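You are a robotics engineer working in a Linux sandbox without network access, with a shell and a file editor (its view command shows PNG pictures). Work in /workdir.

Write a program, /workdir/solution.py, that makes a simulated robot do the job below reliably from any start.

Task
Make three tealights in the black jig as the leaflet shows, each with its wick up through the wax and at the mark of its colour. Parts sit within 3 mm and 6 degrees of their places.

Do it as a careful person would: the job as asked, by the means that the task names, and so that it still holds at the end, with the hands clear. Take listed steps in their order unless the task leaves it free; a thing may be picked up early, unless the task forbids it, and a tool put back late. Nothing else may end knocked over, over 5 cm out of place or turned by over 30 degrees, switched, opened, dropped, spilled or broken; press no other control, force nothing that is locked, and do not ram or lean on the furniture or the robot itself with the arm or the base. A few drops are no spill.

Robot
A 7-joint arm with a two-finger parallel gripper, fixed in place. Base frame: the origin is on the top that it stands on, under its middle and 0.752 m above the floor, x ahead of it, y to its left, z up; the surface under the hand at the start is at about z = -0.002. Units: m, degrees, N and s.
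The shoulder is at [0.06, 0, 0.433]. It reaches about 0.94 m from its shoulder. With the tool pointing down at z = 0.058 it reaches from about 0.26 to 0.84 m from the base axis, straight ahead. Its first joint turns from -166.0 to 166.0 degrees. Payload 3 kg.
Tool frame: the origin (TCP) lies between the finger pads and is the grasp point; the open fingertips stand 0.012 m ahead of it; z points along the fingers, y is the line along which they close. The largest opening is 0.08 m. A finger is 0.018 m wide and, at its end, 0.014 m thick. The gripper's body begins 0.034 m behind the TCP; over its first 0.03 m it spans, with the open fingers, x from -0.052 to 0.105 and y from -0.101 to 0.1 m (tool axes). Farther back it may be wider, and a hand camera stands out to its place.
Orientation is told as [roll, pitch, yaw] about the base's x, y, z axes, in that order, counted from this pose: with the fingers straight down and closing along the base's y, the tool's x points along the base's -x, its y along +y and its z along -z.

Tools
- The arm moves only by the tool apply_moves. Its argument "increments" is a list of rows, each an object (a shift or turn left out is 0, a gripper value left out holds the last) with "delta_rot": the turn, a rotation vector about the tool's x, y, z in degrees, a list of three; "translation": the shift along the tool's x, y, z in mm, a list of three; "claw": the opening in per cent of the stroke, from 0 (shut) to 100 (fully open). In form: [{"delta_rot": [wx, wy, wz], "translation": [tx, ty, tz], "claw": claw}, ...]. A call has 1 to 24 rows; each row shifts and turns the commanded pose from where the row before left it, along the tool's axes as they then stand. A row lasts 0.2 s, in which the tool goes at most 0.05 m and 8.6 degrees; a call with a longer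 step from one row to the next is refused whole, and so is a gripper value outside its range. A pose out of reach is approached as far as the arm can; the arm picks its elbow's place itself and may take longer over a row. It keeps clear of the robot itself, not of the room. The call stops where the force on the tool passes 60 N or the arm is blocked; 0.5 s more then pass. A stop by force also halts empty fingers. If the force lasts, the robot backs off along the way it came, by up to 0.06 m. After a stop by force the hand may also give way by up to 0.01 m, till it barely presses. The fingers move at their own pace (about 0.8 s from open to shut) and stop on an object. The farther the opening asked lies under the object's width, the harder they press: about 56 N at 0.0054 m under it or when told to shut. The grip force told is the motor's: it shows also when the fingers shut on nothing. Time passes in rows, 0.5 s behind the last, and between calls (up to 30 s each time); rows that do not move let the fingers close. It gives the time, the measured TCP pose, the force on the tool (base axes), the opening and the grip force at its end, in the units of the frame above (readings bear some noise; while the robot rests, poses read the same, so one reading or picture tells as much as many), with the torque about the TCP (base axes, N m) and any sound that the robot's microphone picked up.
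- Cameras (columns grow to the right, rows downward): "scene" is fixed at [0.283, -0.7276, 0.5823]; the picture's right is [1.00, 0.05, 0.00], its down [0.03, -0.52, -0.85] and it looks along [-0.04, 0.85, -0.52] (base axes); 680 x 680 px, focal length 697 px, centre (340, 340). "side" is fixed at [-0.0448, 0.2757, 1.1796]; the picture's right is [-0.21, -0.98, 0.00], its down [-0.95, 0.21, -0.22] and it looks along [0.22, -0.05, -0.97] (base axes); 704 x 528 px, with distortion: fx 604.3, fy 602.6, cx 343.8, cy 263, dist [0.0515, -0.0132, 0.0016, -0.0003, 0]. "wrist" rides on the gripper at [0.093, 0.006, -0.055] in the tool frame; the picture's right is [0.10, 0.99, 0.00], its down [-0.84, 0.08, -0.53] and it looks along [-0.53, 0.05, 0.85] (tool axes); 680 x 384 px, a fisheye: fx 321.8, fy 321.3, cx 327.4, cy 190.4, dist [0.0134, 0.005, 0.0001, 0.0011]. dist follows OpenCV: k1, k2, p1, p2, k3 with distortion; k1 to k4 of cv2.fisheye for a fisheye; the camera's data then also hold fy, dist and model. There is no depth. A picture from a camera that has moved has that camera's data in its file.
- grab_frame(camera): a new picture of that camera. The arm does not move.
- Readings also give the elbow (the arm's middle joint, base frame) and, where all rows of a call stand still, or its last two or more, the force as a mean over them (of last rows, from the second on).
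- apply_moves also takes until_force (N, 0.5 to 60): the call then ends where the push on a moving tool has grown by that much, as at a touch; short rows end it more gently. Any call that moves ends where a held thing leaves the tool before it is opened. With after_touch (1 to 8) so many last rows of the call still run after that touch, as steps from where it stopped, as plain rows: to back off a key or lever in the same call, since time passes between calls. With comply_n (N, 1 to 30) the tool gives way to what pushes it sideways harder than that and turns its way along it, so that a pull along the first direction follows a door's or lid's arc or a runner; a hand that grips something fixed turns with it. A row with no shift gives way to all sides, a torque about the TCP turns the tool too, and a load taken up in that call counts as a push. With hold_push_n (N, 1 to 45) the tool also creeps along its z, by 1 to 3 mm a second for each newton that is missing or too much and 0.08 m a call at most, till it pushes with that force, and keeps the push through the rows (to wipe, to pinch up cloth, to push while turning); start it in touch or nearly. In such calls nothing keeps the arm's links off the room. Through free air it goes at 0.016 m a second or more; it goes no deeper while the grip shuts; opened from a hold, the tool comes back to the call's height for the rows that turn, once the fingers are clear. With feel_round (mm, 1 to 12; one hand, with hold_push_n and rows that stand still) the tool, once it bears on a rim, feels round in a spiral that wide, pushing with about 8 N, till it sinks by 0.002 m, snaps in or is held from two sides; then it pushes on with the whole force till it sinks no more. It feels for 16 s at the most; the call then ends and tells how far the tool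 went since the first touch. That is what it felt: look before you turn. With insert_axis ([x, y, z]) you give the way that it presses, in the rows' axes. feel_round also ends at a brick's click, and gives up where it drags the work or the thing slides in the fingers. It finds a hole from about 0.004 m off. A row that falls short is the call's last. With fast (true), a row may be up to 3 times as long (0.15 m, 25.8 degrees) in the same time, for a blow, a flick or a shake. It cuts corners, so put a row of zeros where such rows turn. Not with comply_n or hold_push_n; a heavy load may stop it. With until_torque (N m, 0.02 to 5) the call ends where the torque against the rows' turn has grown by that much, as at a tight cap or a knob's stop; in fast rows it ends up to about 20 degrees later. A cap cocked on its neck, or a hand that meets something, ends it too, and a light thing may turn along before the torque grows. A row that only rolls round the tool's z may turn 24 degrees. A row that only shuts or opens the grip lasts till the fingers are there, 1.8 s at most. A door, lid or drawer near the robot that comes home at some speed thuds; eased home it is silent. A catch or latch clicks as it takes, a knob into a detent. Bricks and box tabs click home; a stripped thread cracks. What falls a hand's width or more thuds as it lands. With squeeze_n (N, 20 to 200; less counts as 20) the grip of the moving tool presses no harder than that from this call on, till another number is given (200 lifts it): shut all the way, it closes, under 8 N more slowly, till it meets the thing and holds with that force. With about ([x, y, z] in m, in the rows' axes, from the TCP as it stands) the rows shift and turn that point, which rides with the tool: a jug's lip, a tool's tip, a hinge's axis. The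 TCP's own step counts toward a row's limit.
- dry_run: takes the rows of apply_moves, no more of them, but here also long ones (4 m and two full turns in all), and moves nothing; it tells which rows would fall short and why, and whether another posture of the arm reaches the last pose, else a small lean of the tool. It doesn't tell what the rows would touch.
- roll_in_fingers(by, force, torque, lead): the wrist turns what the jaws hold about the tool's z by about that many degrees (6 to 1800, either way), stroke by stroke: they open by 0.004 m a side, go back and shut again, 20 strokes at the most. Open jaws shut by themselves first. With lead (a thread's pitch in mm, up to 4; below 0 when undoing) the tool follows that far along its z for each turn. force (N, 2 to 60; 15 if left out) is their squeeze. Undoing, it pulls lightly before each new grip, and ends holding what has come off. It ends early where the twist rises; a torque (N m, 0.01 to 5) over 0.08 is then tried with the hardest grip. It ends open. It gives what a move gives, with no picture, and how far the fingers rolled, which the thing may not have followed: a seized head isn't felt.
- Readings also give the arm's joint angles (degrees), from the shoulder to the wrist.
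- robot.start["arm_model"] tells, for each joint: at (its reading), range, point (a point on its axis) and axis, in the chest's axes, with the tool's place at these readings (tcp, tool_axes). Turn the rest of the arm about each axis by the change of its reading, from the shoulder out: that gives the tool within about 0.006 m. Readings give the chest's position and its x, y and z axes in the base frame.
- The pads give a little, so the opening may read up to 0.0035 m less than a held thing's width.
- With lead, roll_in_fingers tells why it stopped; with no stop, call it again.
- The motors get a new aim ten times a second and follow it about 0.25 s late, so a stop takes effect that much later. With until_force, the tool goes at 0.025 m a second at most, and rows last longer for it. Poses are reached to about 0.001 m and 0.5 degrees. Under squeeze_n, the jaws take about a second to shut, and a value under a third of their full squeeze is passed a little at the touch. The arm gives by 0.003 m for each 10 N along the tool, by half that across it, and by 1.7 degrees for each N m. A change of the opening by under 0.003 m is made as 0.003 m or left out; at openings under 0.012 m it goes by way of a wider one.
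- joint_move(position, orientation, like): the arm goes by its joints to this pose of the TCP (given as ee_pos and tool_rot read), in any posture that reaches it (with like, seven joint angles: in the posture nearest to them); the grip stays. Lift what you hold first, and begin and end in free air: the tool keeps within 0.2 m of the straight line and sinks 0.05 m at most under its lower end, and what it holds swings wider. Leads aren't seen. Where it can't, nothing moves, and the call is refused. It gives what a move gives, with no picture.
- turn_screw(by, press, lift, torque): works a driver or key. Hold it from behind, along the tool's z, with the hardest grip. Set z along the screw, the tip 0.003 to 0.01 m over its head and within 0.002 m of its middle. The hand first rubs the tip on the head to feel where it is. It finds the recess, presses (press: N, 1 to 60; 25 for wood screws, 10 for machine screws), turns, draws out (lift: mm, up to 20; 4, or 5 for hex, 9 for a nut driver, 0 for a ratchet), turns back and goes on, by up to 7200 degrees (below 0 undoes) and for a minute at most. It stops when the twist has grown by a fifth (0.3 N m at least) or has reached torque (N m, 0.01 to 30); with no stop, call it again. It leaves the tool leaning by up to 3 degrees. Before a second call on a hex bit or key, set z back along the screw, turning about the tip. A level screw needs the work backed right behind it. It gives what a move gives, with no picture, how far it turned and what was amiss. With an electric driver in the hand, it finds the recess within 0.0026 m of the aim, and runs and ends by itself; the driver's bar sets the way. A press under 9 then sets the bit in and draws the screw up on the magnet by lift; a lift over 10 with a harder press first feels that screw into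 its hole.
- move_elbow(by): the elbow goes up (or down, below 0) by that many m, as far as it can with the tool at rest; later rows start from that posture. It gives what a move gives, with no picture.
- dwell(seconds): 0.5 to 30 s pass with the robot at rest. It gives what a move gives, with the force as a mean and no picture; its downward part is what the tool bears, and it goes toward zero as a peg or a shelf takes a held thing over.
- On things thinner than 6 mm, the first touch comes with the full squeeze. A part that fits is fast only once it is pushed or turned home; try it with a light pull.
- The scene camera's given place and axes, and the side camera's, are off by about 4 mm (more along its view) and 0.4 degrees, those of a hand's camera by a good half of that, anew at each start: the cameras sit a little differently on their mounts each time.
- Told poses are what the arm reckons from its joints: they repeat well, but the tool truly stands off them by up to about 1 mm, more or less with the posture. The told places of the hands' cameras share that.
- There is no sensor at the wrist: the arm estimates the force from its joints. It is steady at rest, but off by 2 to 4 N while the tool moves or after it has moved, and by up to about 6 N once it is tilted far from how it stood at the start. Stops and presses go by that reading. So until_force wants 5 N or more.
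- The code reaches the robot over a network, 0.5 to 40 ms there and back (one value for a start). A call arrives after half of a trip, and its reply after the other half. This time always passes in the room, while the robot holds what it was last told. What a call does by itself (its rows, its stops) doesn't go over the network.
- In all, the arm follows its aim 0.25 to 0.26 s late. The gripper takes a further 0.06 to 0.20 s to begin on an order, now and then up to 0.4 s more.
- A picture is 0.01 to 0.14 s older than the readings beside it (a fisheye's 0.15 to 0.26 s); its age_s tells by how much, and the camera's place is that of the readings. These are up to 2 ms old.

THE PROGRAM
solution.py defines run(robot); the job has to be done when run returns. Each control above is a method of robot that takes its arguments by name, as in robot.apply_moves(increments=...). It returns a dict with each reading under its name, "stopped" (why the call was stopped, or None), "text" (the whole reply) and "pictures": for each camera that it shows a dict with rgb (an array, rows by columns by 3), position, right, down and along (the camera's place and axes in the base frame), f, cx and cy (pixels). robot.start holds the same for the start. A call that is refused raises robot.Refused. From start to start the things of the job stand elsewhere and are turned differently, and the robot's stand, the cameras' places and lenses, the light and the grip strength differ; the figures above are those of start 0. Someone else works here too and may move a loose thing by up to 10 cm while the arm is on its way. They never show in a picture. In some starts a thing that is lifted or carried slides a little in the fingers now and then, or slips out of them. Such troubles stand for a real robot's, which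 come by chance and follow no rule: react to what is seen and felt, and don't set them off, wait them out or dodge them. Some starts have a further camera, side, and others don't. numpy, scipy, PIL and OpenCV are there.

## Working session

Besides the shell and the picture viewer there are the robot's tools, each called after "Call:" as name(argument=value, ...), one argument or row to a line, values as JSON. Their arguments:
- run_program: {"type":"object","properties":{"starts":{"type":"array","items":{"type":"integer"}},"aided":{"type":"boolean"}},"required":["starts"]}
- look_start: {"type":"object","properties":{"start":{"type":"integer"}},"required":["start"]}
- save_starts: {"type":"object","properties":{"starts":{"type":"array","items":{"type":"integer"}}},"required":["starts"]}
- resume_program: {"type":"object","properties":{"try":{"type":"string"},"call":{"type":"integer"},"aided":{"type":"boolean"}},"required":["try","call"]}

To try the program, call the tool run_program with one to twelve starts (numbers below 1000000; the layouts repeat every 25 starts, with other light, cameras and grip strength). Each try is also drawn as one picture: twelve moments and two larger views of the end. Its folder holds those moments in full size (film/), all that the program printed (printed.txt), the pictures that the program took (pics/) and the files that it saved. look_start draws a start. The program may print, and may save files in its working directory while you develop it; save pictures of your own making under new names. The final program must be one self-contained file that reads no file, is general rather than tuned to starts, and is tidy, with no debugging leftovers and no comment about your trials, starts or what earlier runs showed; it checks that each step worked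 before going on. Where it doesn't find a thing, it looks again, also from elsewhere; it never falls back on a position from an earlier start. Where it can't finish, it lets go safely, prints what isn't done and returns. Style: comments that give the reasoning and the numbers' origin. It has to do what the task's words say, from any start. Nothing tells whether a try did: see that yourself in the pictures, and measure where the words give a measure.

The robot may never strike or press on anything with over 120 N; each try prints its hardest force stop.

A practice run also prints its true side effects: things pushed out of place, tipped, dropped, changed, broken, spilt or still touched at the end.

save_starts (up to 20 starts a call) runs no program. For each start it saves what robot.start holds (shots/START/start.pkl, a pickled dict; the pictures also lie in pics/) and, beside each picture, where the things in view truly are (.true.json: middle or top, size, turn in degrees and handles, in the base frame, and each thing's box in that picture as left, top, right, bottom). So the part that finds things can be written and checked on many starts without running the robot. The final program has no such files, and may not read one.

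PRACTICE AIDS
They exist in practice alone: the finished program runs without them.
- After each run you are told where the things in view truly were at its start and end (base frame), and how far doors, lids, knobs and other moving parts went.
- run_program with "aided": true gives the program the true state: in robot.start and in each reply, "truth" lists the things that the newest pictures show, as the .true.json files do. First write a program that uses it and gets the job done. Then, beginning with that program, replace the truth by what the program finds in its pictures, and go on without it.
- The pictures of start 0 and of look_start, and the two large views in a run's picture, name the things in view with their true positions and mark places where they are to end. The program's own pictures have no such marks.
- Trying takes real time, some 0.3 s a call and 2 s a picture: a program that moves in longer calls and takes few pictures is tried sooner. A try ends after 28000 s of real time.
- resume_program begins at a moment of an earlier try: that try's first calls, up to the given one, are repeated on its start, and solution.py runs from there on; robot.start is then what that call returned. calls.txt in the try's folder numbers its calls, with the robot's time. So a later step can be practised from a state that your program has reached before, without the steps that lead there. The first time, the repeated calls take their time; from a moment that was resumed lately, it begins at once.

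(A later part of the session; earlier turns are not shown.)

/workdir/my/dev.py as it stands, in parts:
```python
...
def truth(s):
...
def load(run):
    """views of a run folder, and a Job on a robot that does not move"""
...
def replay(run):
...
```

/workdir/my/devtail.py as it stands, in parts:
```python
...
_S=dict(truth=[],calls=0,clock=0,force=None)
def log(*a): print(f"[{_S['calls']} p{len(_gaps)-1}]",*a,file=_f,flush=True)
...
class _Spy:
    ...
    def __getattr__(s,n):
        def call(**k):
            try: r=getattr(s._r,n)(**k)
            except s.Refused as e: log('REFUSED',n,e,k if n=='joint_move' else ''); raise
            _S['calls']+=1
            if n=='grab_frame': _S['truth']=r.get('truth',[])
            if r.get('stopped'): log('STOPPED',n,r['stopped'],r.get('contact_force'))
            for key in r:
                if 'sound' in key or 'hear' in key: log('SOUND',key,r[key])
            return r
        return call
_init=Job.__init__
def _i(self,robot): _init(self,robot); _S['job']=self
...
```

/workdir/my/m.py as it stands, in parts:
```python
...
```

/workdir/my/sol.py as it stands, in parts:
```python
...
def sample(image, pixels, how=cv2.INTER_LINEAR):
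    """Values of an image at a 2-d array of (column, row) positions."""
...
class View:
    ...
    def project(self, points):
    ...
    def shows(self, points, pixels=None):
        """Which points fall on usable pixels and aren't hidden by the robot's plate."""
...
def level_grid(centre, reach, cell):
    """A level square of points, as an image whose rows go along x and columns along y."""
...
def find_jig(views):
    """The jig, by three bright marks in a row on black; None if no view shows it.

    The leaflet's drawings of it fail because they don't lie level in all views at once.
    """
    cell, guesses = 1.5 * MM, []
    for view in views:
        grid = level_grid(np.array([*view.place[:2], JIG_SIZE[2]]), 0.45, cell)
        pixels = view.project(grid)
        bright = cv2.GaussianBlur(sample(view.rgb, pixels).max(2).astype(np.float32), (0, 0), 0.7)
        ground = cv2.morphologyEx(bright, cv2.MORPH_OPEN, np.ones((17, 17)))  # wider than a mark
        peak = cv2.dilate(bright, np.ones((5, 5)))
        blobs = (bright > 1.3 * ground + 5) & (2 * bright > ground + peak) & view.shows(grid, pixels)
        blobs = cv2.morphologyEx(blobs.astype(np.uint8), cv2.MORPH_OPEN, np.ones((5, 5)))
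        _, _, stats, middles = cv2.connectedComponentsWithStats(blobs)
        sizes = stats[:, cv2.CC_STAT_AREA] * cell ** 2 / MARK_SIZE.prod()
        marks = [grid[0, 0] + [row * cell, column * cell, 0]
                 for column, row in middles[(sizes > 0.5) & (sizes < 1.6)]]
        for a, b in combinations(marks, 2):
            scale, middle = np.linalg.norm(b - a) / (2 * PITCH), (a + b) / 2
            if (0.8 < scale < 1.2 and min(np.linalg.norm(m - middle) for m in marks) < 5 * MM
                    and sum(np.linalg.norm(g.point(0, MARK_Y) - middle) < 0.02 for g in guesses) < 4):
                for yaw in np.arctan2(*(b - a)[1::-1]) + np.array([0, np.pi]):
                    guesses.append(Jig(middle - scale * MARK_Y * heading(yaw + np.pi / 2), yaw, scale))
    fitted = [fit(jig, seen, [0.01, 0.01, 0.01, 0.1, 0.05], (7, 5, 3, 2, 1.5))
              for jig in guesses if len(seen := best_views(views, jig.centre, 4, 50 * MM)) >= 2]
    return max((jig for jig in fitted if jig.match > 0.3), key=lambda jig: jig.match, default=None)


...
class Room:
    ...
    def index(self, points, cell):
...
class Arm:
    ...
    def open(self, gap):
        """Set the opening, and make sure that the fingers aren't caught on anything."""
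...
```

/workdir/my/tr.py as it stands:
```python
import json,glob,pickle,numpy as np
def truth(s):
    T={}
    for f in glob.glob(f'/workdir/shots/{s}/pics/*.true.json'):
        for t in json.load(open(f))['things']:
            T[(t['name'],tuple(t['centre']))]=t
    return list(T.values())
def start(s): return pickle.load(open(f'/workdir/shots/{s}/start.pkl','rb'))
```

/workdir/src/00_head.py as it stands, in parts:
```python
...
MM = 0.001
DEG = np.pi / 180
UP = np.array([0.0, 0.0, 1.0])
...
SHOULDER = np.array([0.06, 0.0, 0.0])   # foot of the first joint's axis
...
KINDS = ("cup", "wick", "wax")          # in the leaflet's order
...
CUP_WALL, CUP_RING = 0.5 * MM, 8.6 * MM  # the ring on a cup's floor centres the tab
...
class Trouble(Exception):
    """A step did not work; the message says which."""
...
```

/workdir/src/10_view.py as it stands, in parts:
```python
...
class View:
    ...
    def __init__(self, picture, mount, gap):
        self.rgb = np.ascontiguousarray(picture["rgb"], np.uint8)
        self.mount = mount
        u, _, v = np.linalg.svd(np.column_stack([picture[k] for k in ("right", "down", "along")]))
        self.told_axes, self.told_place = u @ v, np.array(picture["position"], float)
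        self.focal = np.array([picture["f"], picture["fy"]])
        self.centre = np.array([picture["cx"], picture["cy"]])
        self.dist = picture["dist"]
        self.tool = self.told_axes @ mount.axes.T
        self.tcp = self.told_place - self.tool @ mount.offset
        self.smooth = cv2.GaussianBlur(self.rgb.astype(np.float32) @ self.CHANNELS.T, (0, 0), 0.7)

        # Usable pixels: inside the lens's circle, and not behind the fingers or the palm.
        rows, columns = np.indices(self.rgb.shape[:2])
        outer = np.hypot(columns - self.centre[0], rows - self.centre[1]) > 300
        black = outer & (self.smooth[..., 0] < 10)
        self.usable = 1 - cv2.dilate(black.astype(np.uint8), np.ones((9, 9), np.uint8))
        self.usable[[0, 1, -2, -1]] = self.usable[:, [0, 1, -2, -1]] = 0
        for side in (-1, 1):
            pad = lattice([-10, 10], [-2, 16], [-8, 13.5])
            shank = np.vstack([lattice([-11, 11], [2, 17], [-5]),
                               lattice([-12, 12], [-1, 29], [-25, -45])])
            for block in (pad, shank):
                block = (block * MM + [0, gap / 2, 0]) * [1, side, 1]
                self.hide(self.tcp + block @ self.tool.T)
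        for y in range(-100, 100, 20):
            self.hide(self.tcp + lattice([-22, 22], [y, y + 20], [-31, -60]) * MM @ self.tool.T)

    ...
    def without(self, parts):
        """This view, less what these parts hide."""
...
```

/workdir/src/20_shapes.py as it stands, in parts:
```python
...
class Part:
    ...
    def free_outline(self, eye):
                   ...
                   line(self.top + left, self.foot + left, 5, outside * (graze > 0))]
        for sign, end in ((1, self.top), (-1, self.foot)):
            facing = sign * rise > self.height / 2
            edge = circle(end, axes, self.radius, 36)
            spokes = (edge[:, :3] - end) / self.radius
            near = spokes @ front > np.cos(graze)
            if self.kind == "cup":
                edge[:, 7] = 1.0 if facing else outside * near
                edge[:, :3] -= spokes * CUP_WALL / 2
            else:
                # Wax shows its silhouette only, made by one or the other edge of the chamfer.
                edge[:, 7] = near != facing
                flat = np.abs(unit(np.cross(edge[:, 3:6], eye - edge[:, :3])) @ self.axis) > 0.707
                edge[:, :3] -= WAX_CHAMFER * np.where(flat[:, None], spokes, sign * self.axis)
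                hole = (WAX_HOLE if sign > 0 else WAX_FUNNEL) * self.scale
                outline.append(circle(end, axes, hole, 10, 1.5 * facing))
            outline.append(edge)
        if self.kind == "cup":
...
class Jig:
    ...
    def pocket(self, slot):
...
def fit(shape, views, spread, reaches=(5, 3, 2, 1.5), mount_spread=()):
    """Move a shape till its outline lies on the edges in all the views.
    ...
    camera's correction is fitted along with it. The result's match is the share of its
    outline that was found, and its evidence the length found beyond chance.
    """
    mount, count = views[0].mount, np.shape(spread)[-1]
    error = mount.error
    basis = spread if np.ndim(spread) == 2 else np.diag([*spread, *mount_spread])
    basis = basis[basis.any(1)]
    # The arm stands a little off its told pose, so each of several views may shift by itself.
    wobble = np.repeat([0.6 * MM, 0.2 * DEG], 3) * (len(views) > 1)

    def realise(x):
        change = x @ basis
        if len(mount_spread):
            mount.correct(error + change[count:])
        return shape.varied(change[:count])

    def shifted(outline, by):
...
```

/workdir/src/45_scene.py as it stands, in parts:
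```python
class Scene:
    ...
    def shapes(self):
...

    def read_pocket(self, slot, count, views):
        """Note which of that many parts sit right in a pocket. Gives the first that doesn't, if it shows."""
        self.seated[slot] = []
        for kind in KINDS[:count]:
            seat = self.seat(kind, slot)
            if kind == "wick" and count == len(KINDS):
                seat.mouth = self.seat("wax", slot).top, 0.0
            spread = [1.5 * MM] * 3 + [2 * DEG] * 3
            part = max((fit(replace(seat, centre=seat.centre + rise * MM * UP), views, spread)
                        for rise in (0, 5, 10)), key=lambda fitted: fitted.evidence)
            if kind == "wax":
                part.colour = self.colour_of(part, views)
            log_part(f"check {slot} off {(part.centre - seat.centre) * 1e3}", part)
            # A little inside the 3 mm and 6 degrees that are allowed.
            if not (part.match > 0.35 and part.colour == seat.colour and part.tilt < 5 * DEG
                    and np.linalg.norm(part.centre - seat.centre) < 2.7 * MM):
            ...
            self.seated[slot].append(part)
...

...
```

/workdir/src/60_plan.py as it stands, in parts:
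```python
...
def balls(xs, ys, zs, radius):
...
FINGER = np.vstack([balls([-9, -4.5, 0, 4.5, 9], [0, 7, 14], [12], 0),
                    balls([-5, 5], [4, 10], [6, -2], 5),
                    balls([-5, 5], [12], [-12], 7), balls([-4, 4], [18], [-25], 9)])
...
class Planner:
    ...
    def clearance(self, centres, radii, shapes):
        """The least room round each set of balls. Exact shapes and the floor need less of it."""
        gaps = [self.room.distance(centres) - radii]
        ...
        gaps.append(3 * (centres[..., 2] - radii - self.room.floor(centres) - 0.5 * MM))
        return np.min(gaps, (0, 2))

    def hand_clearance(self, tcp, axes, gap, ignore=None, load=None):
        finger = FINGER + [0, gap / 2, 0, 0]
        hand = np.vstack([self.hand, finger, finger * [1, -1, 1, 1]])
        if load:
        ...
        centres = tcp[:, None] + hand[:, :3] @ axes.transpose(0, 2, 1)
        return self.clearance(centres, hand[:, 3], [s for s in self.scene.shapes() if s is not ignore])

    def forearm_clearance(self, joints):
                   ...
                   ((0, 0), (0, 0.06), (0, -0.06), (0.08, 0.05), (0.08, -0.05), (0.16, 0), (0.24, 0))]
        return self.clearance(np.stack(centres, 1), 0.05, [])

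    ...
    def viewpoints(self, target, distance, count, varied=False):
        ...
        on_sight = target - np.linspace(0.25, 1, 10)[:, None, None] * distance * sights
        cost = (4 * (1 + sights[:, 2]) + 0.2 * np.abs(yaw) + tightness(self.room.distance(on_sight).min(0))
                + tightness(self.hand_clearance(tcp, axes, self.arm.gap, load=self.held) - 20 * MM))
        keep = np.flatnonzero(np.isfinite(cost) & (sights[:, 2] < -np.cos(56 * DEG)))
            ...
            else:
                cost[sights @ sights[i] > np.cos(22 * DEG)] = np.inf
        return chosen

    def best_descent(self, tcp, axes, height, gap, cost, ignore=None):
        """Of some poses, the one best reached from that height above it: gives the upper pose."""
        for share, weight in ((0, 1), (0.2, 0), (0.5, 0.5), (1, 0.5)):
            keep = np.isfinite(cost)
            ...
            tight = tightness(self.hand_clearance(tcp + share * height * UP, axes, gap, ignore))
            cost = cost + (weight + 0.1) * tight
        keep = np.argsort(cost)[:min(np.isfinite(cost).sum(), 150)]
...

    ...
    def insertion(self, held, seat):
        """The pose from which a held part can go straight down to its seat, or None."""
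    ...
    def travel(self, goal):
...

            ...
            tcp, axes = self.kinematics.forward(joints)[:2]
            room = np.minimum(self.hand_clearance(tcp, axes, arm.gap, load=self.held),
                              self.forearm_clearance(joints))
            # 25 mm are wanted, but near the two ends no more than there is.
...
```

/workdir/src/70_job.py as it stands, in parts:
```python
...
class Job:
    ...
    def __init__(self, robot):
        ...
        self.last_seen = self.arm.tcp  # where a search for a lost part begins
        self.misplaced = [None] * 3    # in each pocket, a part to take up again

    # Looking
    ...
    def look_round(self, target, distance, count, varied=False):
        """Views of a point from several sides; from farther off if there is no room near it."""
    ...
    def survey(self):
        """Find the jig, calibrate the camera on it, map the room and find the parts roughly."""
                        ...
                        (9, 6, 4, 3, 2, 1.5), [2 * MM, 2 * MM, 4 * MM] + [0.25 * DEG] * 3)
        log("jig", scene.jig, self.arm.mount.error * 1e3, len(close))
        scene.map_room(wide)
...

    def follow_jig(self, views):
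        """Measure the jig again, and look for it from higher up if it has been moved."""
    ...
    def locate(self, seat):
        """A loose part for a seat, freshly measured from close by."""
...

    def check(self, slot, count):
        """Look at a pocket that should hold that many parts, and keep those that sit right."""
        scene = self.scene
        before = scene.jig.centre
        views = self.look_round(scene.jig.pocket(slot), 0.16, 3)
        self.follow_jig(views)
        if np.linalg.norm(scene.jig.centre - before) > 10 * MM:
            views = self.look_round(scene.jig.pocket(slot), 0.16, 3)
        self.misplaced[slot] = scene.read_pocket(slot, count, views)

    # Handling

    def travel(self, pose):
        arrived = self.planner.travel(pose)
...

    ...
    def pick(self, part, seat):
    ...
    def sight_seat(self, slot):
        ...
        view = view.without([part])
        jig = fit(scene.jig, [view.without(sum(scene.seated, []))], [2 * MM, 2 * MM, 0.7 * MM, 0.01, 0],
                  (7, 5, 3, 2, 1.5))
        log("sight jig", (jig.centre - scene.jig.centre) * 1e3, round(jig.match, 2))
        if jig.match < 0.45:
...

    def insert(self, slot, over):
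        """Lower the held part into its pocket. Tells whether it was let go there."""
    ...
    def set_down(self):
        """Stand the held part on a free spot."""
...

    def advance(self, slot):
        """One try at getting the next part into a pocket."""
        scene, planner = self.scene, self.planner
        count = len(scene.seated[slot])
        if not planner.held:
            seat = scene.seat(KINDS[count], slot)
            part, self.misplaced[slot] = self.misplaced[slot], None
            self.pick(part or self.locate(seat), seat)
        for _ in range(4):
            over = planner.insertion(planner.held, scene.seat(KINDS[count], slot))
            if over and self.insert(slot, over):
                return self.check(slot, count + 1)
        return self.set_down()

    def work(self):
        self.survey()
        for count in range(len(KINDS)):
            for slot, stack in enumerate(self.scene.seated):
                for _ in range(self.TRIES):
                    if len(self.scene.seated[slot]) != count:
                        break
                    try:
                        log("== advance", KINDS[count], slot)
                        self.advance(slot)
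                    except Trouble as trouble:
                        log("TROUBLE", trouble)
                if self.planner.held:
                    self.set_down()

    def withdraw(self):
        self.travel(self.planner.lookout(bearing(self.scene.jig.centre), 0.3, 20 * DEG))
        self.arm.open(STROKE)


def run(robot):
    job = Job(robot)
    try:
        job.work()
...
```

View /workdir/my/a.png

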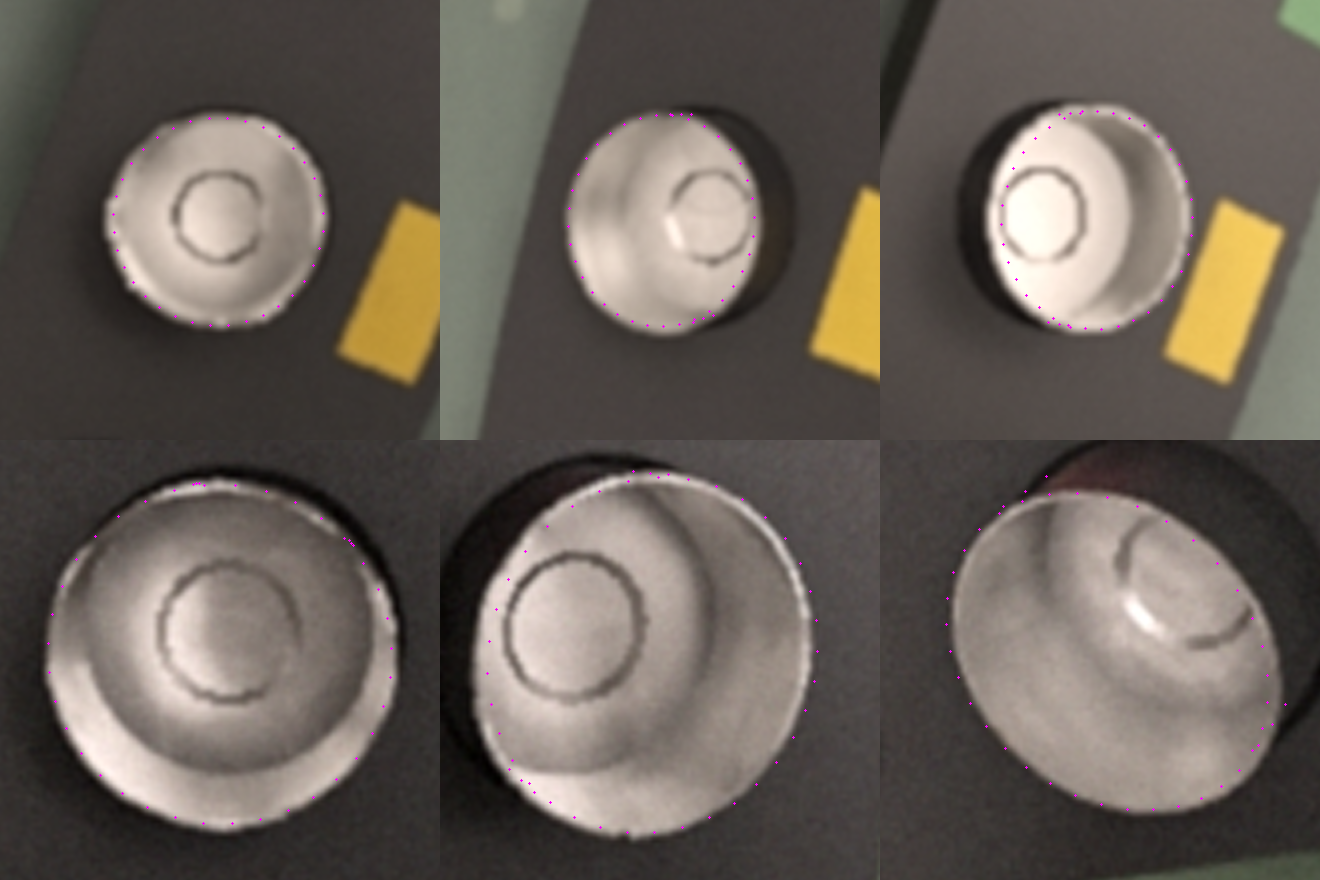

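```bash
cd /workdir; python3 - <<'E'
p='/workdir/src/20_shapes.py';t=open(p).read()
t=t.replace('''                edge[:, :3] -= spokes * CUP_WALL / 2
''','')
t=t.replace('''    wobble = np.repeat([0.6 * MM, 0.2 * DEG], 3) * (len(views) > 1)''','''    wobble = np.repeat([views[0].wobble, 0.2 * DEG], 3) * (len(views) > 1)''')
open(p,'w').write(t)
p='/workdir/src/10_view.py';t=open(p).read()
t=t.replace('''        self.mount = mount
''','''        self.mount, self.wobble = mount, 0.6 * MM  # how far its place may be off
''')
open(p,'w').write(t)
p='/workdir/src/45_scene.py';t=open(p).read()
t=t.replace('''    def read_pocket(''','''    def jig_in(self, view):
        """The jig as one view alone has it."""
        return fit(self.jig, [view.without(sum(self.seated, []))],
                   [2 * MM, 2 * MM, 0.7 * MM, 0.01, 0], (7, 5, 3, 2, 1.5))

    def read_pocket(''').replace('''        self.seated[slot] = []
''','''        for view in views:
            if (jig := self.jig_in(view)).match > 0.5:  # the jig tells where the camera really was
                view.told_place = view.told_place + self.jig.pocket(slot) - jig.pocket(slot)
                view.wobble = 0.2 * MM
        self.seated[slot] = []
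''')
open(p,'w').write(t)
p='/workdir/src/60_plan.py';t=open(p).read()
t=t.replace('np.cos(22 * DEG)] = np.inf','np.cos(30 * DEG)] = np.inf').replace('cost = (4 * (1 + sights[:, 2]) +','cost = (4 * np.abs(0.94 + sights[:, 2]) +')
t=t.replace('''        """The least room round each set of balls. Exact shapes and the floor need less of it."""''','''        """The room round each ball. Exact shapes and the floor need less of it."""''').replace('return np.min(gaps, (0, 2))','return np.min(gaps, 0)')
t=t.replace('''        finger = FINGER + [0, gap / 2, 0, 0]
''','''        """For each pose, the room round the hand's body, and round the fingers with their load."""
        finger = FINGER + [0, gap / 2, 0, 0]
''').replace('''        return self.clearance(centres, hand[:, 3], [s for s in self.scene.shapes() if s is not ignore])
''','''        room = self.clearance(centres, hand[:, 3], [s for s in self.scene.shapes() if s is not ignore])
        return np.array([room[:, :len(self.hand)].min(1), 2 * room[:, len(self.hand):].min(1)])
''').replace('return self.clearance(np.stack(centres, 1), 0.05, [])','return self.clearance(np.stack(centres, 1), 0.05, []).min(1)')
t=t.replace('load=self.held) - 20 * MM))','load=self.held).min(0) - 20 * MM))').replace('''            cost = cost + (weight + 0.1) * tight''','''            cost = cost + weight * tight.sum(0)''').replace('((0, 1), (0.2, 0), (0.5, 0.5), (1, 0.5))','((0, 1), (0.2, 0.1), (0.5, 0.3), (1, 0.3))').replace('arm.gap, load=self.held),\n','arm.gap, load=self.held).min(0),\n')
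open(p,'w').write(t)
p='/workdir/src/70_job.py';t=open(p).read()
t=t.replace('''        jig = fit(scene.jig, [view.without(sum(scene.seated, []))], [2 * MM, 2 * MM, 0.7 * MM, 0.01, 0],
                  (7, 5, 3, 2, 1.5))
''','''        jig = scene.jig_in(view)
''')
t=t.replace('''        self.misplaced = [None] * 3    # in each pocket, a part to take up again
''','''        self.unchecked = set()         # pockets that were given a part which may not sit right
''')
a=t.index('    def check(');b=t.index('    # Handling')
t=t[:a]+'''    def check(self, slot, count):
        """Look at a pocket that should hold that many parts. Gives one that sits wrong, if any."""
        scene = self.scene
        before = scene.jig.centre
        views = self.look_round(scene.jig.pocket(slot), 0.16, 3)
        self.follow_jig(views)
        if np.linalg.norm(scene.jig.centre - before) > 10 * MM:
            views = self.look_round(scene.jig.pocket(slot), 0.16, 3)
        if len(views) < 2:
            raise Trouble("the jig can't be looked at")
        return scene.read_pocket(slot, count, views)

'''+t[b:]
a=t.index('    def advance(');b=t.index('    def withdraw')
t=t[:a]+'''    def advance(self, slot):
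        """One try at getting the next part into a pocket, or the look that confirms it."""
        scene, planner = self.scene, self.planner
        count, misplaced = len(scene.seated[slot]), None
        if slot in self.unchecked:
            misplaced = self.check(slot, count + 1)
            if not misplaced:
                self.unchecked.discard(slot)
            if len(scene.seated[slot]) != count:
                return
        if not planner.held:
            seat = scene.seat(KINDS[count], slot)
            self.pick(misplaced or self.locate(seat), seat)
            self.unchecked.discard(slot)
        for _ in range(4):
            over = planner.insertion(planner.held, scene.seat(KINDS[count], slot))
            if over and self.insert(slot, over):
                self.unchecked.add(slot)
                return
        self.set_down()

    def work(self):
        self.survey()
        for count in range(len(KINDS)):
            for slot in range(3):
                for _ in range(self.TRIES):
                    if len(self.scene.seated[slot]) != count:
                        break
                    try:
                        log("== advance", KINDS[count], slot)
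                        self.advance(slot)
                    except Trouble as trouble:
                        log("TROUBLE", trouble)
                if self.planner.held:
                    self.set_down()

'''+t[b:]
open(p,'w').write(t)
p='/workdir/my/devtail.py';t=open(p).read()
t=t.replace('''_init=Job.__init__''','''_adv=Job.advance; _tries={}
def _a(self,slot):
    k=slot,len(self.scene.seated[slot]); _tries[k]=_tries.get(k,0)+1
    if _tries[k]>5: raise RuntimeError('dev abort')
    return _adv(self,slot)
Job.advance=_a
_init=Job.__init__''').replace("            _S['calls']+=1\n","            _S['calls']+=1\n            if _S['calls']>800: raise RuntimeError('dev abort calls')\n")
open(p,'w').write(t)
E
sed -i 's/log("jig", scene.jig, /log("jig", scene.jig.centre * 1e3, scene.jig.scale, scene.jig.match, /' src/70_job.py
sh build.sh; grep -v "     b" runs/008_start21/log.txt | grep -E "TROUBLE|STOPPED|REFUSED|stage" | grep -v "in row 8" | cut -c1-200 | head
```

```text
[94 p39] STOPPED apply_moves stopped in row 9: the force on the tool changed by as much as was asked; the commanded pose now lies on the row's line, as far along as the tool got [-0.9, 1.4, 1.8]
[119 p46] STOPPED apply_moves stopped in row 9: the force on the tool changed by as much as was asked; the commanded pose now lies on the row's line, as far along as the tool got [0.6, 0.5, 3.1]
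[194 p67] STOPPED apply_moves stopped in row 6: the force on the tool changed by as much as was asked; the commanded pose now lies on the row's line, as far along as the tool got [1.4, -0.5, 0.5]
[205 p70] STOPPED apply_moves stopped in row 9: the force on the tool changed by as much as was asked; the commanded pose now lies on the row's line, as far along as the tool got [0.3, -0.1, 1.8]
[208 p71] stage pose [ 71.9 329.4  71.9] [60. 10.  0.] [ 78.  27.   8. 157.   6.   6.  19.] cost 0.46
[322 p102] STOPPED apply_moves stopped in row 9: the force on the tool changed by as much as was asked; the commanded pose now lies on the row's line, as far along as the tool got [0.2, -0.8, 2.7]
[347 p109] STOPPED apply_moves stopped in row 9: the force on the tool changed by as much as was asked; the commanded pose now lies on the row's line, as far along as the tool got [-0.4, -0.5, 1.4]
[372 p116] STOPPED apply_moves stopped in row 9: the force on the tool changed by as much as was asked; the commanded pose now lies on the row's line, as far along as the tool got [1.2, -0.4, 2.2]
[447 p137] STOPPED apply_moves stopped in row 9: the force on the tool changed by as much as was asked; the commanded pose now lies on the row's line, as far along as the tool got [0.5, 0.9, 2.7]
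[472 p144] STOPPED apply_moves stopped in row 9: the force on the tool changed by as much as was asked; the commanded pose now lies on the row's line, as far along as the tool got [0.0, 0.9, 4.1]
```

Call:
run_program(
  starts=[3,21],
  aided=true,
)

```text
start 3: the program ran to its end; ended at 562 s after 418 calls; force stops 0; side effects: none; picture: runs/009_start3/film.png
truly, at the start (base frame, m): wicking jig middle [0.493, 0.163, 0.01], turned 174.0 degrees; steel candle cup middle [0.309, -0.138, 0.02], turned 7.0 degrees; waxed wick middle [0.586, 0.453, 0.028], turned 113.0 degrees; red wax blank middle [0.621, 0.338, 0.019], turned -137.0 degrees; steel candle cup middle [0.28, -0.014, 0.02], turned -170.0 degrees; waxed wick middle [0.742, 0.287, 0.028], turned 116.0 degrees; yellow wax blank middle [0.68, 0.25, 0.019], turned -108.0 degrees; steel candle cup middle [0.319, -0.07, 0.02], turned 5.0 degrees; waxed wick middle [0.734, 0.245, 0.028], turned -121.0 degrees; green wax blank middle [0.69, 0.503, 0.019], turned 97.0 degrees; wax blank board middle [0.301, -0.091, 0.003], turned -136.0 degrees
truly, at the end (base frame, m): wicking jig middle [0.493, 0.166, 0.01], turned 174.0 degrees; steel candle cup middle [0.425, 0.166, 0.023], turned 43.0 degrees; waxed wick middle [0.586, 0.453, 0.028], turned 113.0 degrees; red wax blank middle [0.621, 0.338, 0.019], turned -137.0 degrees; steel candle cup middle [0.559, 0.151, 0.023], turned -35.0 degrees; waxed wick middle [0.559, 0.151, 0.031], turned -135.0 degrees; yellow wax blank middle [0.68, 0.25, 0.019], turned -108.0 degrees; steel candle cup middle [0.492, 0.159, 0.023], turned 71.0 degrees; waxed wick middle [0.529, 0.189, 0.041], turned -179.0 degrees; green wax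 blank middle [0.69, 0.503, 0.019], turned 97.0 degrees; cup and wick board middle [0.72, 0.377, 0.003], turned -142.0 degrees; yellow t-shirt middle [0.781, 0.019, 0.043], its own corners (two of the hem, then the upper outer ends) [[0.733, 0.114, -0.001], [0.745, 0.08, -0.001], [0.681, 0.051, 0.028], [0.691, 0.061, 0.001]], the middle of its top edge [0.812, -0.035, 0.076], 12% lying open; wax blank board middle [0.301, -0.091, 0.003], turned -136.0 degrees; tealight leaflet middle [0.546, -0.241, 0.13], turned -129.0 degrees
CRASH nce(slot)
    ~~~~~~~~~~~~^^^^^^
  File "solution.py", line 1625, in _a
    if _tries[k]>5: raise RuntimeError('dev abort')
                    ^^^^^^^^^^^^^^^^^^^^^^^^^^^^^^^
RuntimeError: dev abort

start 21: the program ran to its end; ended at 604 s after 428 calls; force stops 0; side effects: mould half tipped; mould half was pushed out of place; picture: runs/009_start21/film.png
truly, at the start (base frame, m): wicking jig middle [0.394, 0.358, 0.008], turned -28.0 degrees; steel candle cup middle [0.287, 0.549, 0.017], turned 92.0 degrees; waxed wick middle [0.221, 0.67, -0.001], turned 85.0 degrees; red wax blank middle [0.337, 0.227, 0.016], turned 56.0 degrees; steel candle cup middle [0.288, 0.247, 0.017], turned 20.0 degrees; waxed wick middle [0.365, 0.633, 0.026], turned 56.0 degrees; yellow wax blank middle [0.406, 0.727, 0.016], turned 32.0 degrees; steel candle cup middle [0.46, 0.719, 0.017], turned 155.0 degrees; waxed wick middle [0.446, 0.548, 0.026], turned 161.0 degrees; green wax blank middle [0.403, 0.174, 0.016], turned -141.0 degrees; mould half middle [0.142, 0.46, 0.048], turned 99.0 degrees; wax blank board middle [0.317, 0.122, 0.0], turned -101.0 degrees
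truly, at the end (base frame, m): wicking jig middle [0.394, 0.358, 0.008], turned -28.0 degrees; steel candle cup middle [0.333, 0.4, 0.023], turned 108.0 degrees; waxed wick middle [0.462, 0.331, 0.032], turned 60.0 degrees; red wax blank middle [0.334, 0.4, 0.024], turned 76.0 degrees; steel candle cup middle [0.398, 0.365, 0.023], turned 50.0 degrees; waxed wick middle [0.398, 0.365, 0.032], turned 22.0 degrees; yellow wax blank middle [0.398, 0.365, 0.024], turned 22.0 degrees; steel candle cup middle [0.463, 0.332, 0.023], turned 126.0 degrees; waxed wick middle [0.333, 0.4, 0.032], turned 131.0 degrees; green wax blank middle [0.462, 0.331, 0.024], turned -171.0 degrees; wax blank board middle [0.317, 0.122, 0.0], turned -101.0 degrees; mould half middle [0.142, 0.46, 0.048], turned 99.0 degrees; tealight leaflet middle [0.594, 0.071, 0.127], turned -95.0 degrees
[3, 1, 1]
```

```bash
cd /workdir; cat > my/lg.sh <<'E'
# usage: lg.sh run [pattern]
sed -e 's/the force on the tool changed.*tool got/force/' -e 's/STOPPED apply_moves stopped in/STOP/' -e 's/true tilt/tt/' -e 's/  */ /g' -e 's/\[ /[/g' -e 's/ \]/]/g' /workdir/runs/$1/log.txt | grep -E "${2:-.}"
E
sh my/lg.sh 009_start21 'check|TROUBLE|STOP|REFUSED|stage|==|grip pose|cpu' | cut -c1-170
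```

```text
[68 p32] == advance cup 0
[74 p35] grip pose [286. 549.5 77.9] [90. 0. 0.] [68. 44. -0. 113. 0. 23. -22.] cost 0.26
[93 p39] == advance cup 0
[100 p42] check 0 off [0.1 0.3 0.6] cup [333.2 399.7 22.] tilt 0.1 m0.89 ev84 ERR [0.2 -0.3 -1.] tt 0
[100 p42] == advance cup 1
[106 p45] grip pose [287.9 247.2 76.4] [30. 0. 0.] [47. 28. 0. 160. 0. -8. 17.] cost 0.26
[122 p49] STOP row 8: force [1.2, 0.6, 4.0]
[124 p49] == advance cup 1
[131 p52] check 1 off [0.4 -0.2 0.4] cup [398.3 365. 22.2] tilt 0.3 m0.92 ev88 ERR [-0.7 -0. -0.8] tt 0
[131 p52] == advance cup 2
[154 p58] grip pose [457.6 718.5 80.2] [30. -22.5 0.] [68. 76. -10. 56. -7. 31. 42.] cost 0.53
[158 p59] TROUBLE the cup has been moved
[158 p59] == advance cup 2
[172 p65] grip pose [425.2 653.8 79.2] [60. -15. 0.] [61. 61. -0. 83. -0. 21. 1.] cost 0.00
[189 p69] STOP row 7: force [0.8, 3.4, 1.9]
[200 p71] == advance cup 2
[208 p74] check 2 off [-0.5 -0. 0.8] cup [462.4 331.6 22.6] tilt 0.5 m0.89 ev84 ERR [-0.6 -0.4 -0.4] tt 0
[208 p74] == advance wick 0
[214 p77] grip pose [445.8 548.3 91.9] [150. 0. 0.] [55. 51. -0. 95. 0. 34. -95.] cost 0.26
[230 p81] STOP row 18: force [-0.2, -0.2, 2.0]
[232 p81] == advance wick 0
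[240 p84] check 0 off [0.1 0.4 0.7] cup [333.3 399.6 22.2] tilt 0.1 m0.89 ev83 ERR [0.3 -0.4 -0.8] tt 0
[240 p84] check 0 off [0.1 0.5 1.3] wick [333.4 400.1 31.7] tilt 1.0 m0.51 ev22 ERR [0.4 -0.9 -0.3] tt 0
[240 p84] == advance wick 1
[246 p87] grip pose [363.9 632.6 93.4] [75. -15. 0.] [61. 52. 3. 98. 2. 15. -14.] cost 0.06
[264 p91] == advance wick 1
[271 p94] check 1 off [0.5 -0.2 0.5] cup [398.8 364.9 22.4] tilt 0.2 m0.90 ev87 ERR [-0.2 -0.1 -0.6] tt 0
[271 p94] check 1 off [-0.5 -0.1 1.9] wick [398.3 364.8 32.6] tilt 1.6 m0.57 ev28 ERR [0.3 -0.2 0.6] tt 0
[271 p94] == advance wick 2
[277 p97] grip pose [216.4 671.9 54.7] [165.8 43.6 0.] [103. 70. -24. 75. -24. 53. -57.] cost 2.90
[286 p99] stage pose [360.4 355.9 91.6] [-150. -45. 0.] [41. 46. 5. 105. 8. 73. -170.] cost 1.76
[293 p99] == advance wick 2
[300 p102] grip pose [350.8 350.2 110.3] [45. -15. 0.] [55. 29. -4. 150. -1. -14. 8.] cost 0.05
[318 p106] == advance wick 2
[326 p109] check 2 off [-0.4 0. 0.6] cup [462.5 332. 22.4] tilt 0.2 m0.88 ev83 ERR [-0.5 0. -0.6] tt 0
[326 p109] check 2 off [-0.4 -0.2 0.9] wick [462.1 331.8 31.5] tilt 1.7 m0.56 ev26 ERR [0.1 0.8 -0.5] tt 0
[326 p109] == advance wax 0
[332 p112] grip pose [337.4 226.5 75.3] [105. 0. 0.] [39. 28. 0. 157. 0. -5. -66.] cost 0.26
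[350 p116] == advance wax 0
[358 p119] check 0 off [0.2 0.3 -1.1] cup [332.7 399.8 21.1] tilt 0.4 m0.72 ev61 ERR [-0.3 -0.2 -1.9] tt 0
[358 p119] check 0 off [-0.1 0.3 1.9] wick [332.6 400.2 32.9] tilt 0.5 m0.84 ev15 ERR [-0.4 0.2 0.9] tt 0
[358 p119] check 0 off [0. 0. 2.1] red wax [332.8 399.9 23.7] tilt 0.9 m0.73 ev47 ERR [-1.2 -0.1 -0.3] tt 0
[358 p119] == advance wax 1
[364 p122] grip pose [405.9 727.1 76.4] [60. -15. 0.] [65. 73. -1. 59. -1. 33. 6.] cost 0.03
[383 p126] == advance wax 1
[390 p129] check 1 off [0.3 -0.1 1.6] cup [398.2 365.5 23.4] tilt 1.9 m0.72 ev64 ERR [0.2 0.5 0.4] tt 0
[390 p129] check 1 off [-0.5 0.2 3.] wick [397.7 365.2 33.6] tilt 1.0 m0.75 ev13 ERR [-0.3 0.2 1.6] tt 0
[390 p129] == advance wax 2
[398 p132] grip pose [403.2 174.4 75.3] [45. 0. 0.] [27. 29. 0. 153. 0. -2. -18.] cost 0.26
[417 p136] == advance wax 2
[425 p139] check 2 off [-0.6 -0.2 1.5] cup [462.6 332.2 23.5] tilt 0.7 m0.82 ev75 ERR [-0.4 0.2 0.5] tt 0
[425 p139] check 2 off [-1. -0. 3.3] wick [461.6 332. 34.1] tilt 0.4 m0.77 ev13 ERR [-0.4 1. 2.1] tt 0
[428 p139] cpu 113.541627702
```

```bash
cd /workdir; sh my/lg.sh 009_start3 | grep -v " b[0-9]" | sed -n '/advance wick 1/,$p' | grep -v down | head -42 | cut -c1-170
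```

```text
(no output)
```

```bash
cd /workdir; sh my/lg.sh 009_start3 | grep -v " b[0-9]" | sed -n '/advance wick 0/,$p' | grep -v "down.*True" | head -34 | cut -c1-170; sh my/lg.sh 009_start21 'p9[789]\]|p69|p7[01]\]' | cut -c1-170
```

```text
[202 p71] == advance wick 0
[210 p74] update [741.8 288.8 28.1] 0.14 [72, 73, 74]
[210 p74] grip wick [742.1 286.2 26.8] tilt 0.0 m0.75 ev37 ERR [0.1 -0.8 -1.2] tt 0
[210 p74] grip pose [742.1 286.2 91.] [-150. 0. 0.] [23. 62. 0. 72. -0. 46. -187.] cost 0.26
[213 p75] pre wick [742.3 285. 26.9] tilt 0.0 m0.79 ev47 ERR [0.3 -2. -1.1] tt 0
[216 p75] gap 1.4 2.5013172295276256 [0.2 0.6 0.1]
[218 p76] held moved [-0.1 1.2 -0.5] -0.5 wick [742.4 284.1 71.9] tilt 0.5 m0.85 ev31 ERR [0.4 -1.9 -0.1] tt 0
[218 p76] insert pose [557.1 151.4 102.2] [-45. 0.3 0.] [17. 33. 0. 130. 0. 17. 62.] cost 0.32
[224 p77] held moved [0.2 -0. 0.] -0.0 wick [558. 152. 83.3] tilt 0.2 m0.72 ev26 ERR [0. 1. -0.7] tt 0
[224 p77] sight jig [-0.1 0.6 0.3] 0.86
[224 p77] sight cup [0.2 -0.3 0.] 0.89
[226 p78] held moved [0.5 -0. 4.4] -11.5 wick [557.7 152.3 58.] tilt 11.5 m0.55 ev18 ERR [-0.3 1.3 -5.] tt 0
[226 p78] sight jig [0. 0.5 -0.4] 0.85
[226 p78] sight cup [0.1 -0.3 0.] 0.86
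[232 p78] == advance wick 0
[239 p81] check 0 off [-0.2 0.5 0.6] cup [557.5 152.4 23.1] tilt 0.3 m0.92 ev80 ERR [-0.5 1.4 0.1] tt 0
[239 p81] check 0 off [-0.3 0.5 0.8] wick [557.2 152.9 31.4] tilt 2.8 m0.25 ev1 ERR [0.2 0.9 -1.6] tt 5
[248 p84] update [734.3 244.3 26.9] 0.14 [82, 83, 84]
[248 p84] grip wick [732.5 244.8 27.5] tilt 0.0 m0.77 ev42 ERR [-1.5 -0.2 -0.5] tt 0
[248 p84] grip pose [732.5 244.8 91.8] [-45. 0. 0.] [20. 58. 0. 81. -0. 42. 65.] cost 0.26
[251 p85] pre wick [733.9 245.6 27.6] tilt 0.0 m0.80 ev48 ERR [-0.1 0.6 -0.4] tt 0
[254 p85] gap 1.7 2.5013172295276256 [0.7 -0.5 0.1]
[256 p86] held moved [0. 1.1 -0.3] -0.1 wick [734. 246.2 72.4] tilt 0.2 m0.82 ev31 ERR [-0. 0.2 0.4] tt 0
[256 p86] insert pose [557.4 151. 102.2] [-45. 0. -0.] [17. 33. 0. 130. 0. 17. 62.] cost 0.23
[259 p87] held moved [-0.1 0.1 -0.1] 0.1 wick [557.8 152.3 83.7] tilt 0.2 m0.73 ev26 ERR [-0.2 1.3 0.7] tt 0
[259 p87] sight jig [1.1 -0.2 0.5] 0.84
[259 p87] sight cup [0.2 -0.2 0.] 0.87
[260 p87] STOP row 6: force [1.8, -1.0, 1.7]
[261 p88] held moved [-0.4 -0.1 -0.2] -0.0 wick [558.7 152.1 71.5] tilt 0.2 m0.68 ev24 ERR [-0.3 1.1 0.5] tt 0
[261 p88] sight jig [0.2 -0.2 -0.2] 0.83
[261 p88] sight cup [0.1 -0.3 0.] 0.88
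[262 p88] STOP row 4: force [0.8, -0.7, 3.1]
[262 p88] down 27.7 [1.8 -0.4 13.3] False
[263 p88] insert pose [557.1 151.4 101.8] [-45. -0.1 -0.] [17. 33. -0. 130. -0. 17. 62.] cost 0.38
[185 p69] held moved [-0.7 -0.2 0.5] -0.1 cup [463.8 332.4 41.4] tilt 0.0 m0.84 ev53 ERR [0.8 0.4 0.4] tt 0
[185 p69] sight jig [-0.4 -0.2 0.2] 0.81
[186 p69] down 15.8 [0.6 -0.3 -0.2] True
[187 p69] down 12.8 [-0.2 0.4 0.3] True
[188 p69] down 11.8 [-0.5 0.4 0.] True
[189 p69] STOP row 7: force [0.8, 3.4, 1.9]
[189 p69] down 0.0 [1.3 0.5 7.6] False
[190 p69] insert pose [460.2 329.8 95.5] [30. -15.4 -0.] [46. 36. -6. 138. -2. -8. 14.] cost 0.16
[192 p70] held moved [-0. 0.1 -0.2] -0.3 cup [462.8 331.2 78.1] tilt 0.5 m0.76 ev45 ERR [0.8 0.2 0.1] tt 1
[192 p70] sight jig [-0. 0.5 0.3] 0.85
[194 p71] held moved [-0.6 -0.1 0.3] -0.2 cup [462.4 331.7 41.5] tilt 0.7 m0.80 ev48 ERR [1.4 0.7 -0.5] tt 1
[194 p71] sight jig [0.4 0.6 0.1] 0.83
[195 p71] down 15.8 [0.8 0.5 0.1] True
[196 p71] down 12.8 [-0.8 -0.2 -0.4] True
[197 p71] down 11.8 [0.3 -0.7 -0.1] True
[198 p71] down 0.0 [0.5 0.3 1.] True
[200 p71] == advance cup 2
[277 p97] update [219.8 671.7 -1.6] 0.14 [95, 96, 97]
[277 p97] b22 wick [219.8 671. 1.3] tilt 98.6 m0.44 ev49 ERR [-1.2 1. 2.3] tt 99
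[277 p97] b16 cup [298.3 776.2 15.1] tilt 36.0 m0.58 ev27 ERR [-34.7 376.2 -7.9] tt 0
[277 p97] grip wick [219.8 671. 1.3] tilt 98.6 m0.44 ev49 ERR [-1.2 1. 2.3] tt 99
[277 p97] grip pose [216.4 671.9 54.7] [165.8 43.6 0.] [103. 70. -24. 75. -24. 53. -57.] cost 2.90
[281 p98] pre wick [219.5 670.1 1.3] tilt 98.6 m0.46 ev43 ERR [-1.5 0.1 2.3] tt 99
[284 p98] gap 1.6 2.719783748101498 [0.7 0.7 0.7]
[286 p99] held moved [-4.7 -0. 6.6] 0.5 wick [220.1 671.4 37.9] tilt 99.0 m0.82 ev23 ERR [-0.9 0.4 -6.1] tt 99
[286 p99] stage pose [360.4 355.9 91.6] [-150. -45. 0.] [41. 46. 5. 105. 8. 73. -170.] cost 1.76
[293 p99] == advance wick 2
```

View /workdir/runs/009_start21/film.png

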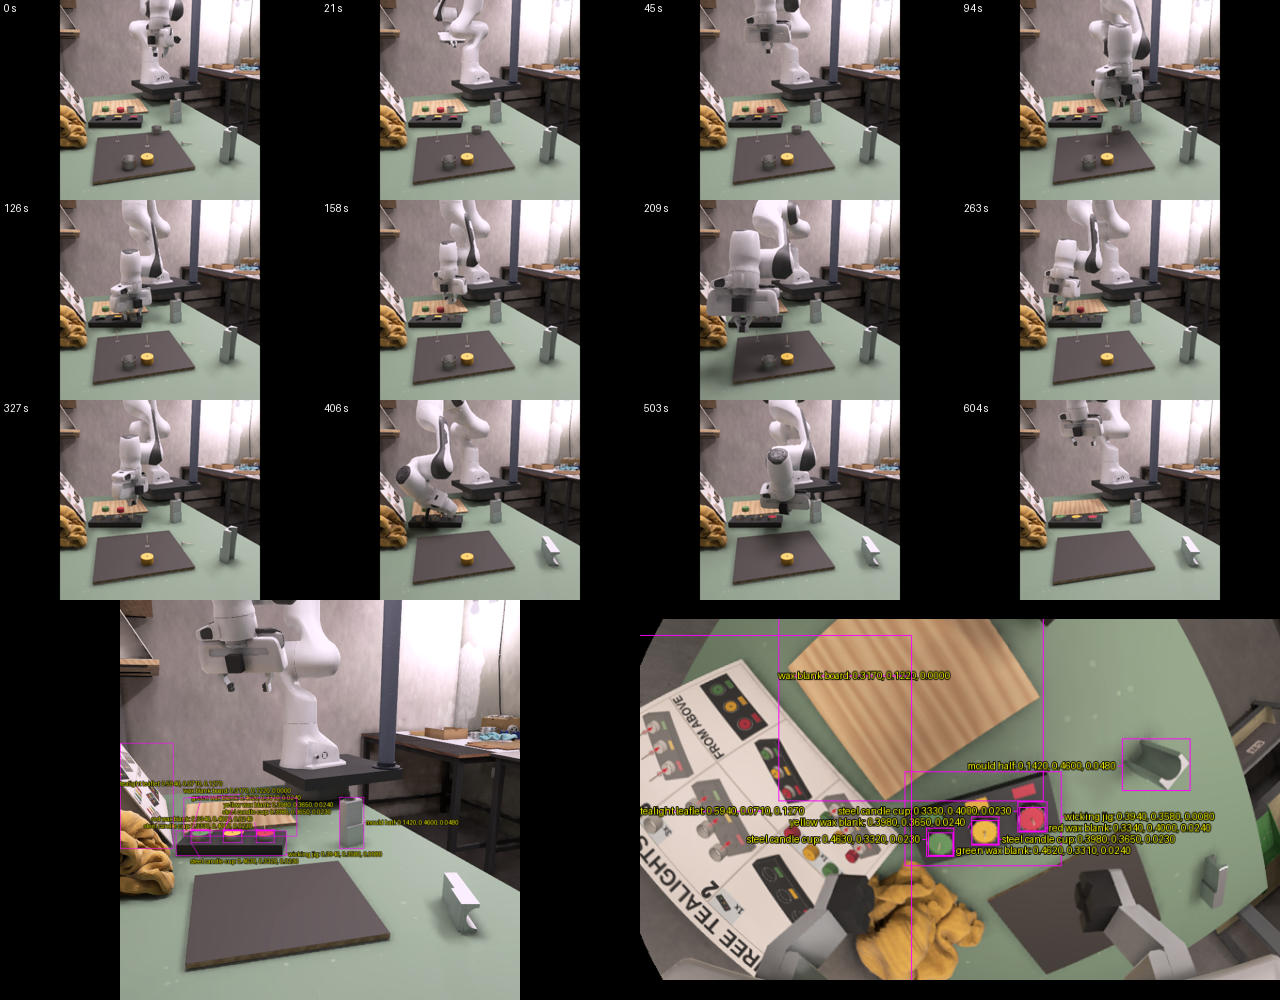

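```bash
cd /workdir/my; python3 - <<'E'
import tr,collections,numpy as np
C=collections.Counter();R=[]
for s in range(40):
    for t in tr.truth(s):
        C[t['name']]+=1
        if t['name']=='mould half': R.append((round(np.hypot(t['centre'][0]-.06,t['centre'][1]),2),round(np.degrees(np.arctan2(t['centre'][1],t['centre'][0]-.06))),t['size'],t['tilt']))
print(C);print(sorted(r[0] for r in R)[::4]);print(sorted(r[1] for r in R)[::3]);print(R[:3],{r[3] for r in R})
E
cat > t20.py <<'E'
from dev import *
ims=[]
for run in ('009_start21','009_start3'):
    job,V=replay(run); room=job.scene.room
    grid=level_grid(SHOULDER+(room.table+.09)*UP,1.0,.005)
    tot,cnt=np.zeros((2,)+grid.shape[:2])
    for v in V[:33]:
        im=cv2.GaussianBlur(v.smooth,(0,0),1)
        g=np.sqrt(sum(np.sum((cv2.Scharr(im,-1,*o)/32)**2,-1) for o in((0,1),(1,0))))/(im[...,0]+20)
        px=v.project(grid); e=sample(cv2.dilate(g,np.ones((5,5))),px)
        w=v.shows(grid,px)/np.linalg.norm(grid-v.place,axis=-1).clip(.3)
        tot+=w*np.log(np.clip(e,.01,.06)); cnt+=w
    m=np.exp(tot/(cnt+1e-9))*(cnt>0)
    im=cv2.applyColorMap(np.uint8(np.clip(m/.06,0,1)*255),cv2.COLORMAP_JET); im[~room.on_table[room.index(grid,room.FINE)]]//=3
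    ims.append(cv2.resize(im[::-1,::-1][:260],None,fx=1.7,fy=1.7))
cv2.imwrite('a.png',np.hstack(ims))
E
python3 t20.py
```

```text
Counter({'steel candle cup': 120, 'waxed wick': 120, 'wicking jig': 40, 'red wax blank': 40, 'yellow wax blank': 40, 'green wax blank': 40, 'yellow t-shirt': 27, 'wax blank board': 23, 'cup and wick board': 19, 'tealight leaflet': 16, 'mould half': 11})
[np.float64(0.4), np.float64(0.55), np.float64(0.75)]
[5, 32, 71, 80]
[(np.float64(0.43), 72, [0.026, 0.047, 0.1], 0), (np.float64(0.79), 10, [0.026, 0.046, 0.107], 0), (np.float64(0.8), 54, [0.029, 0.052, 0.093], 0)] {0}
```

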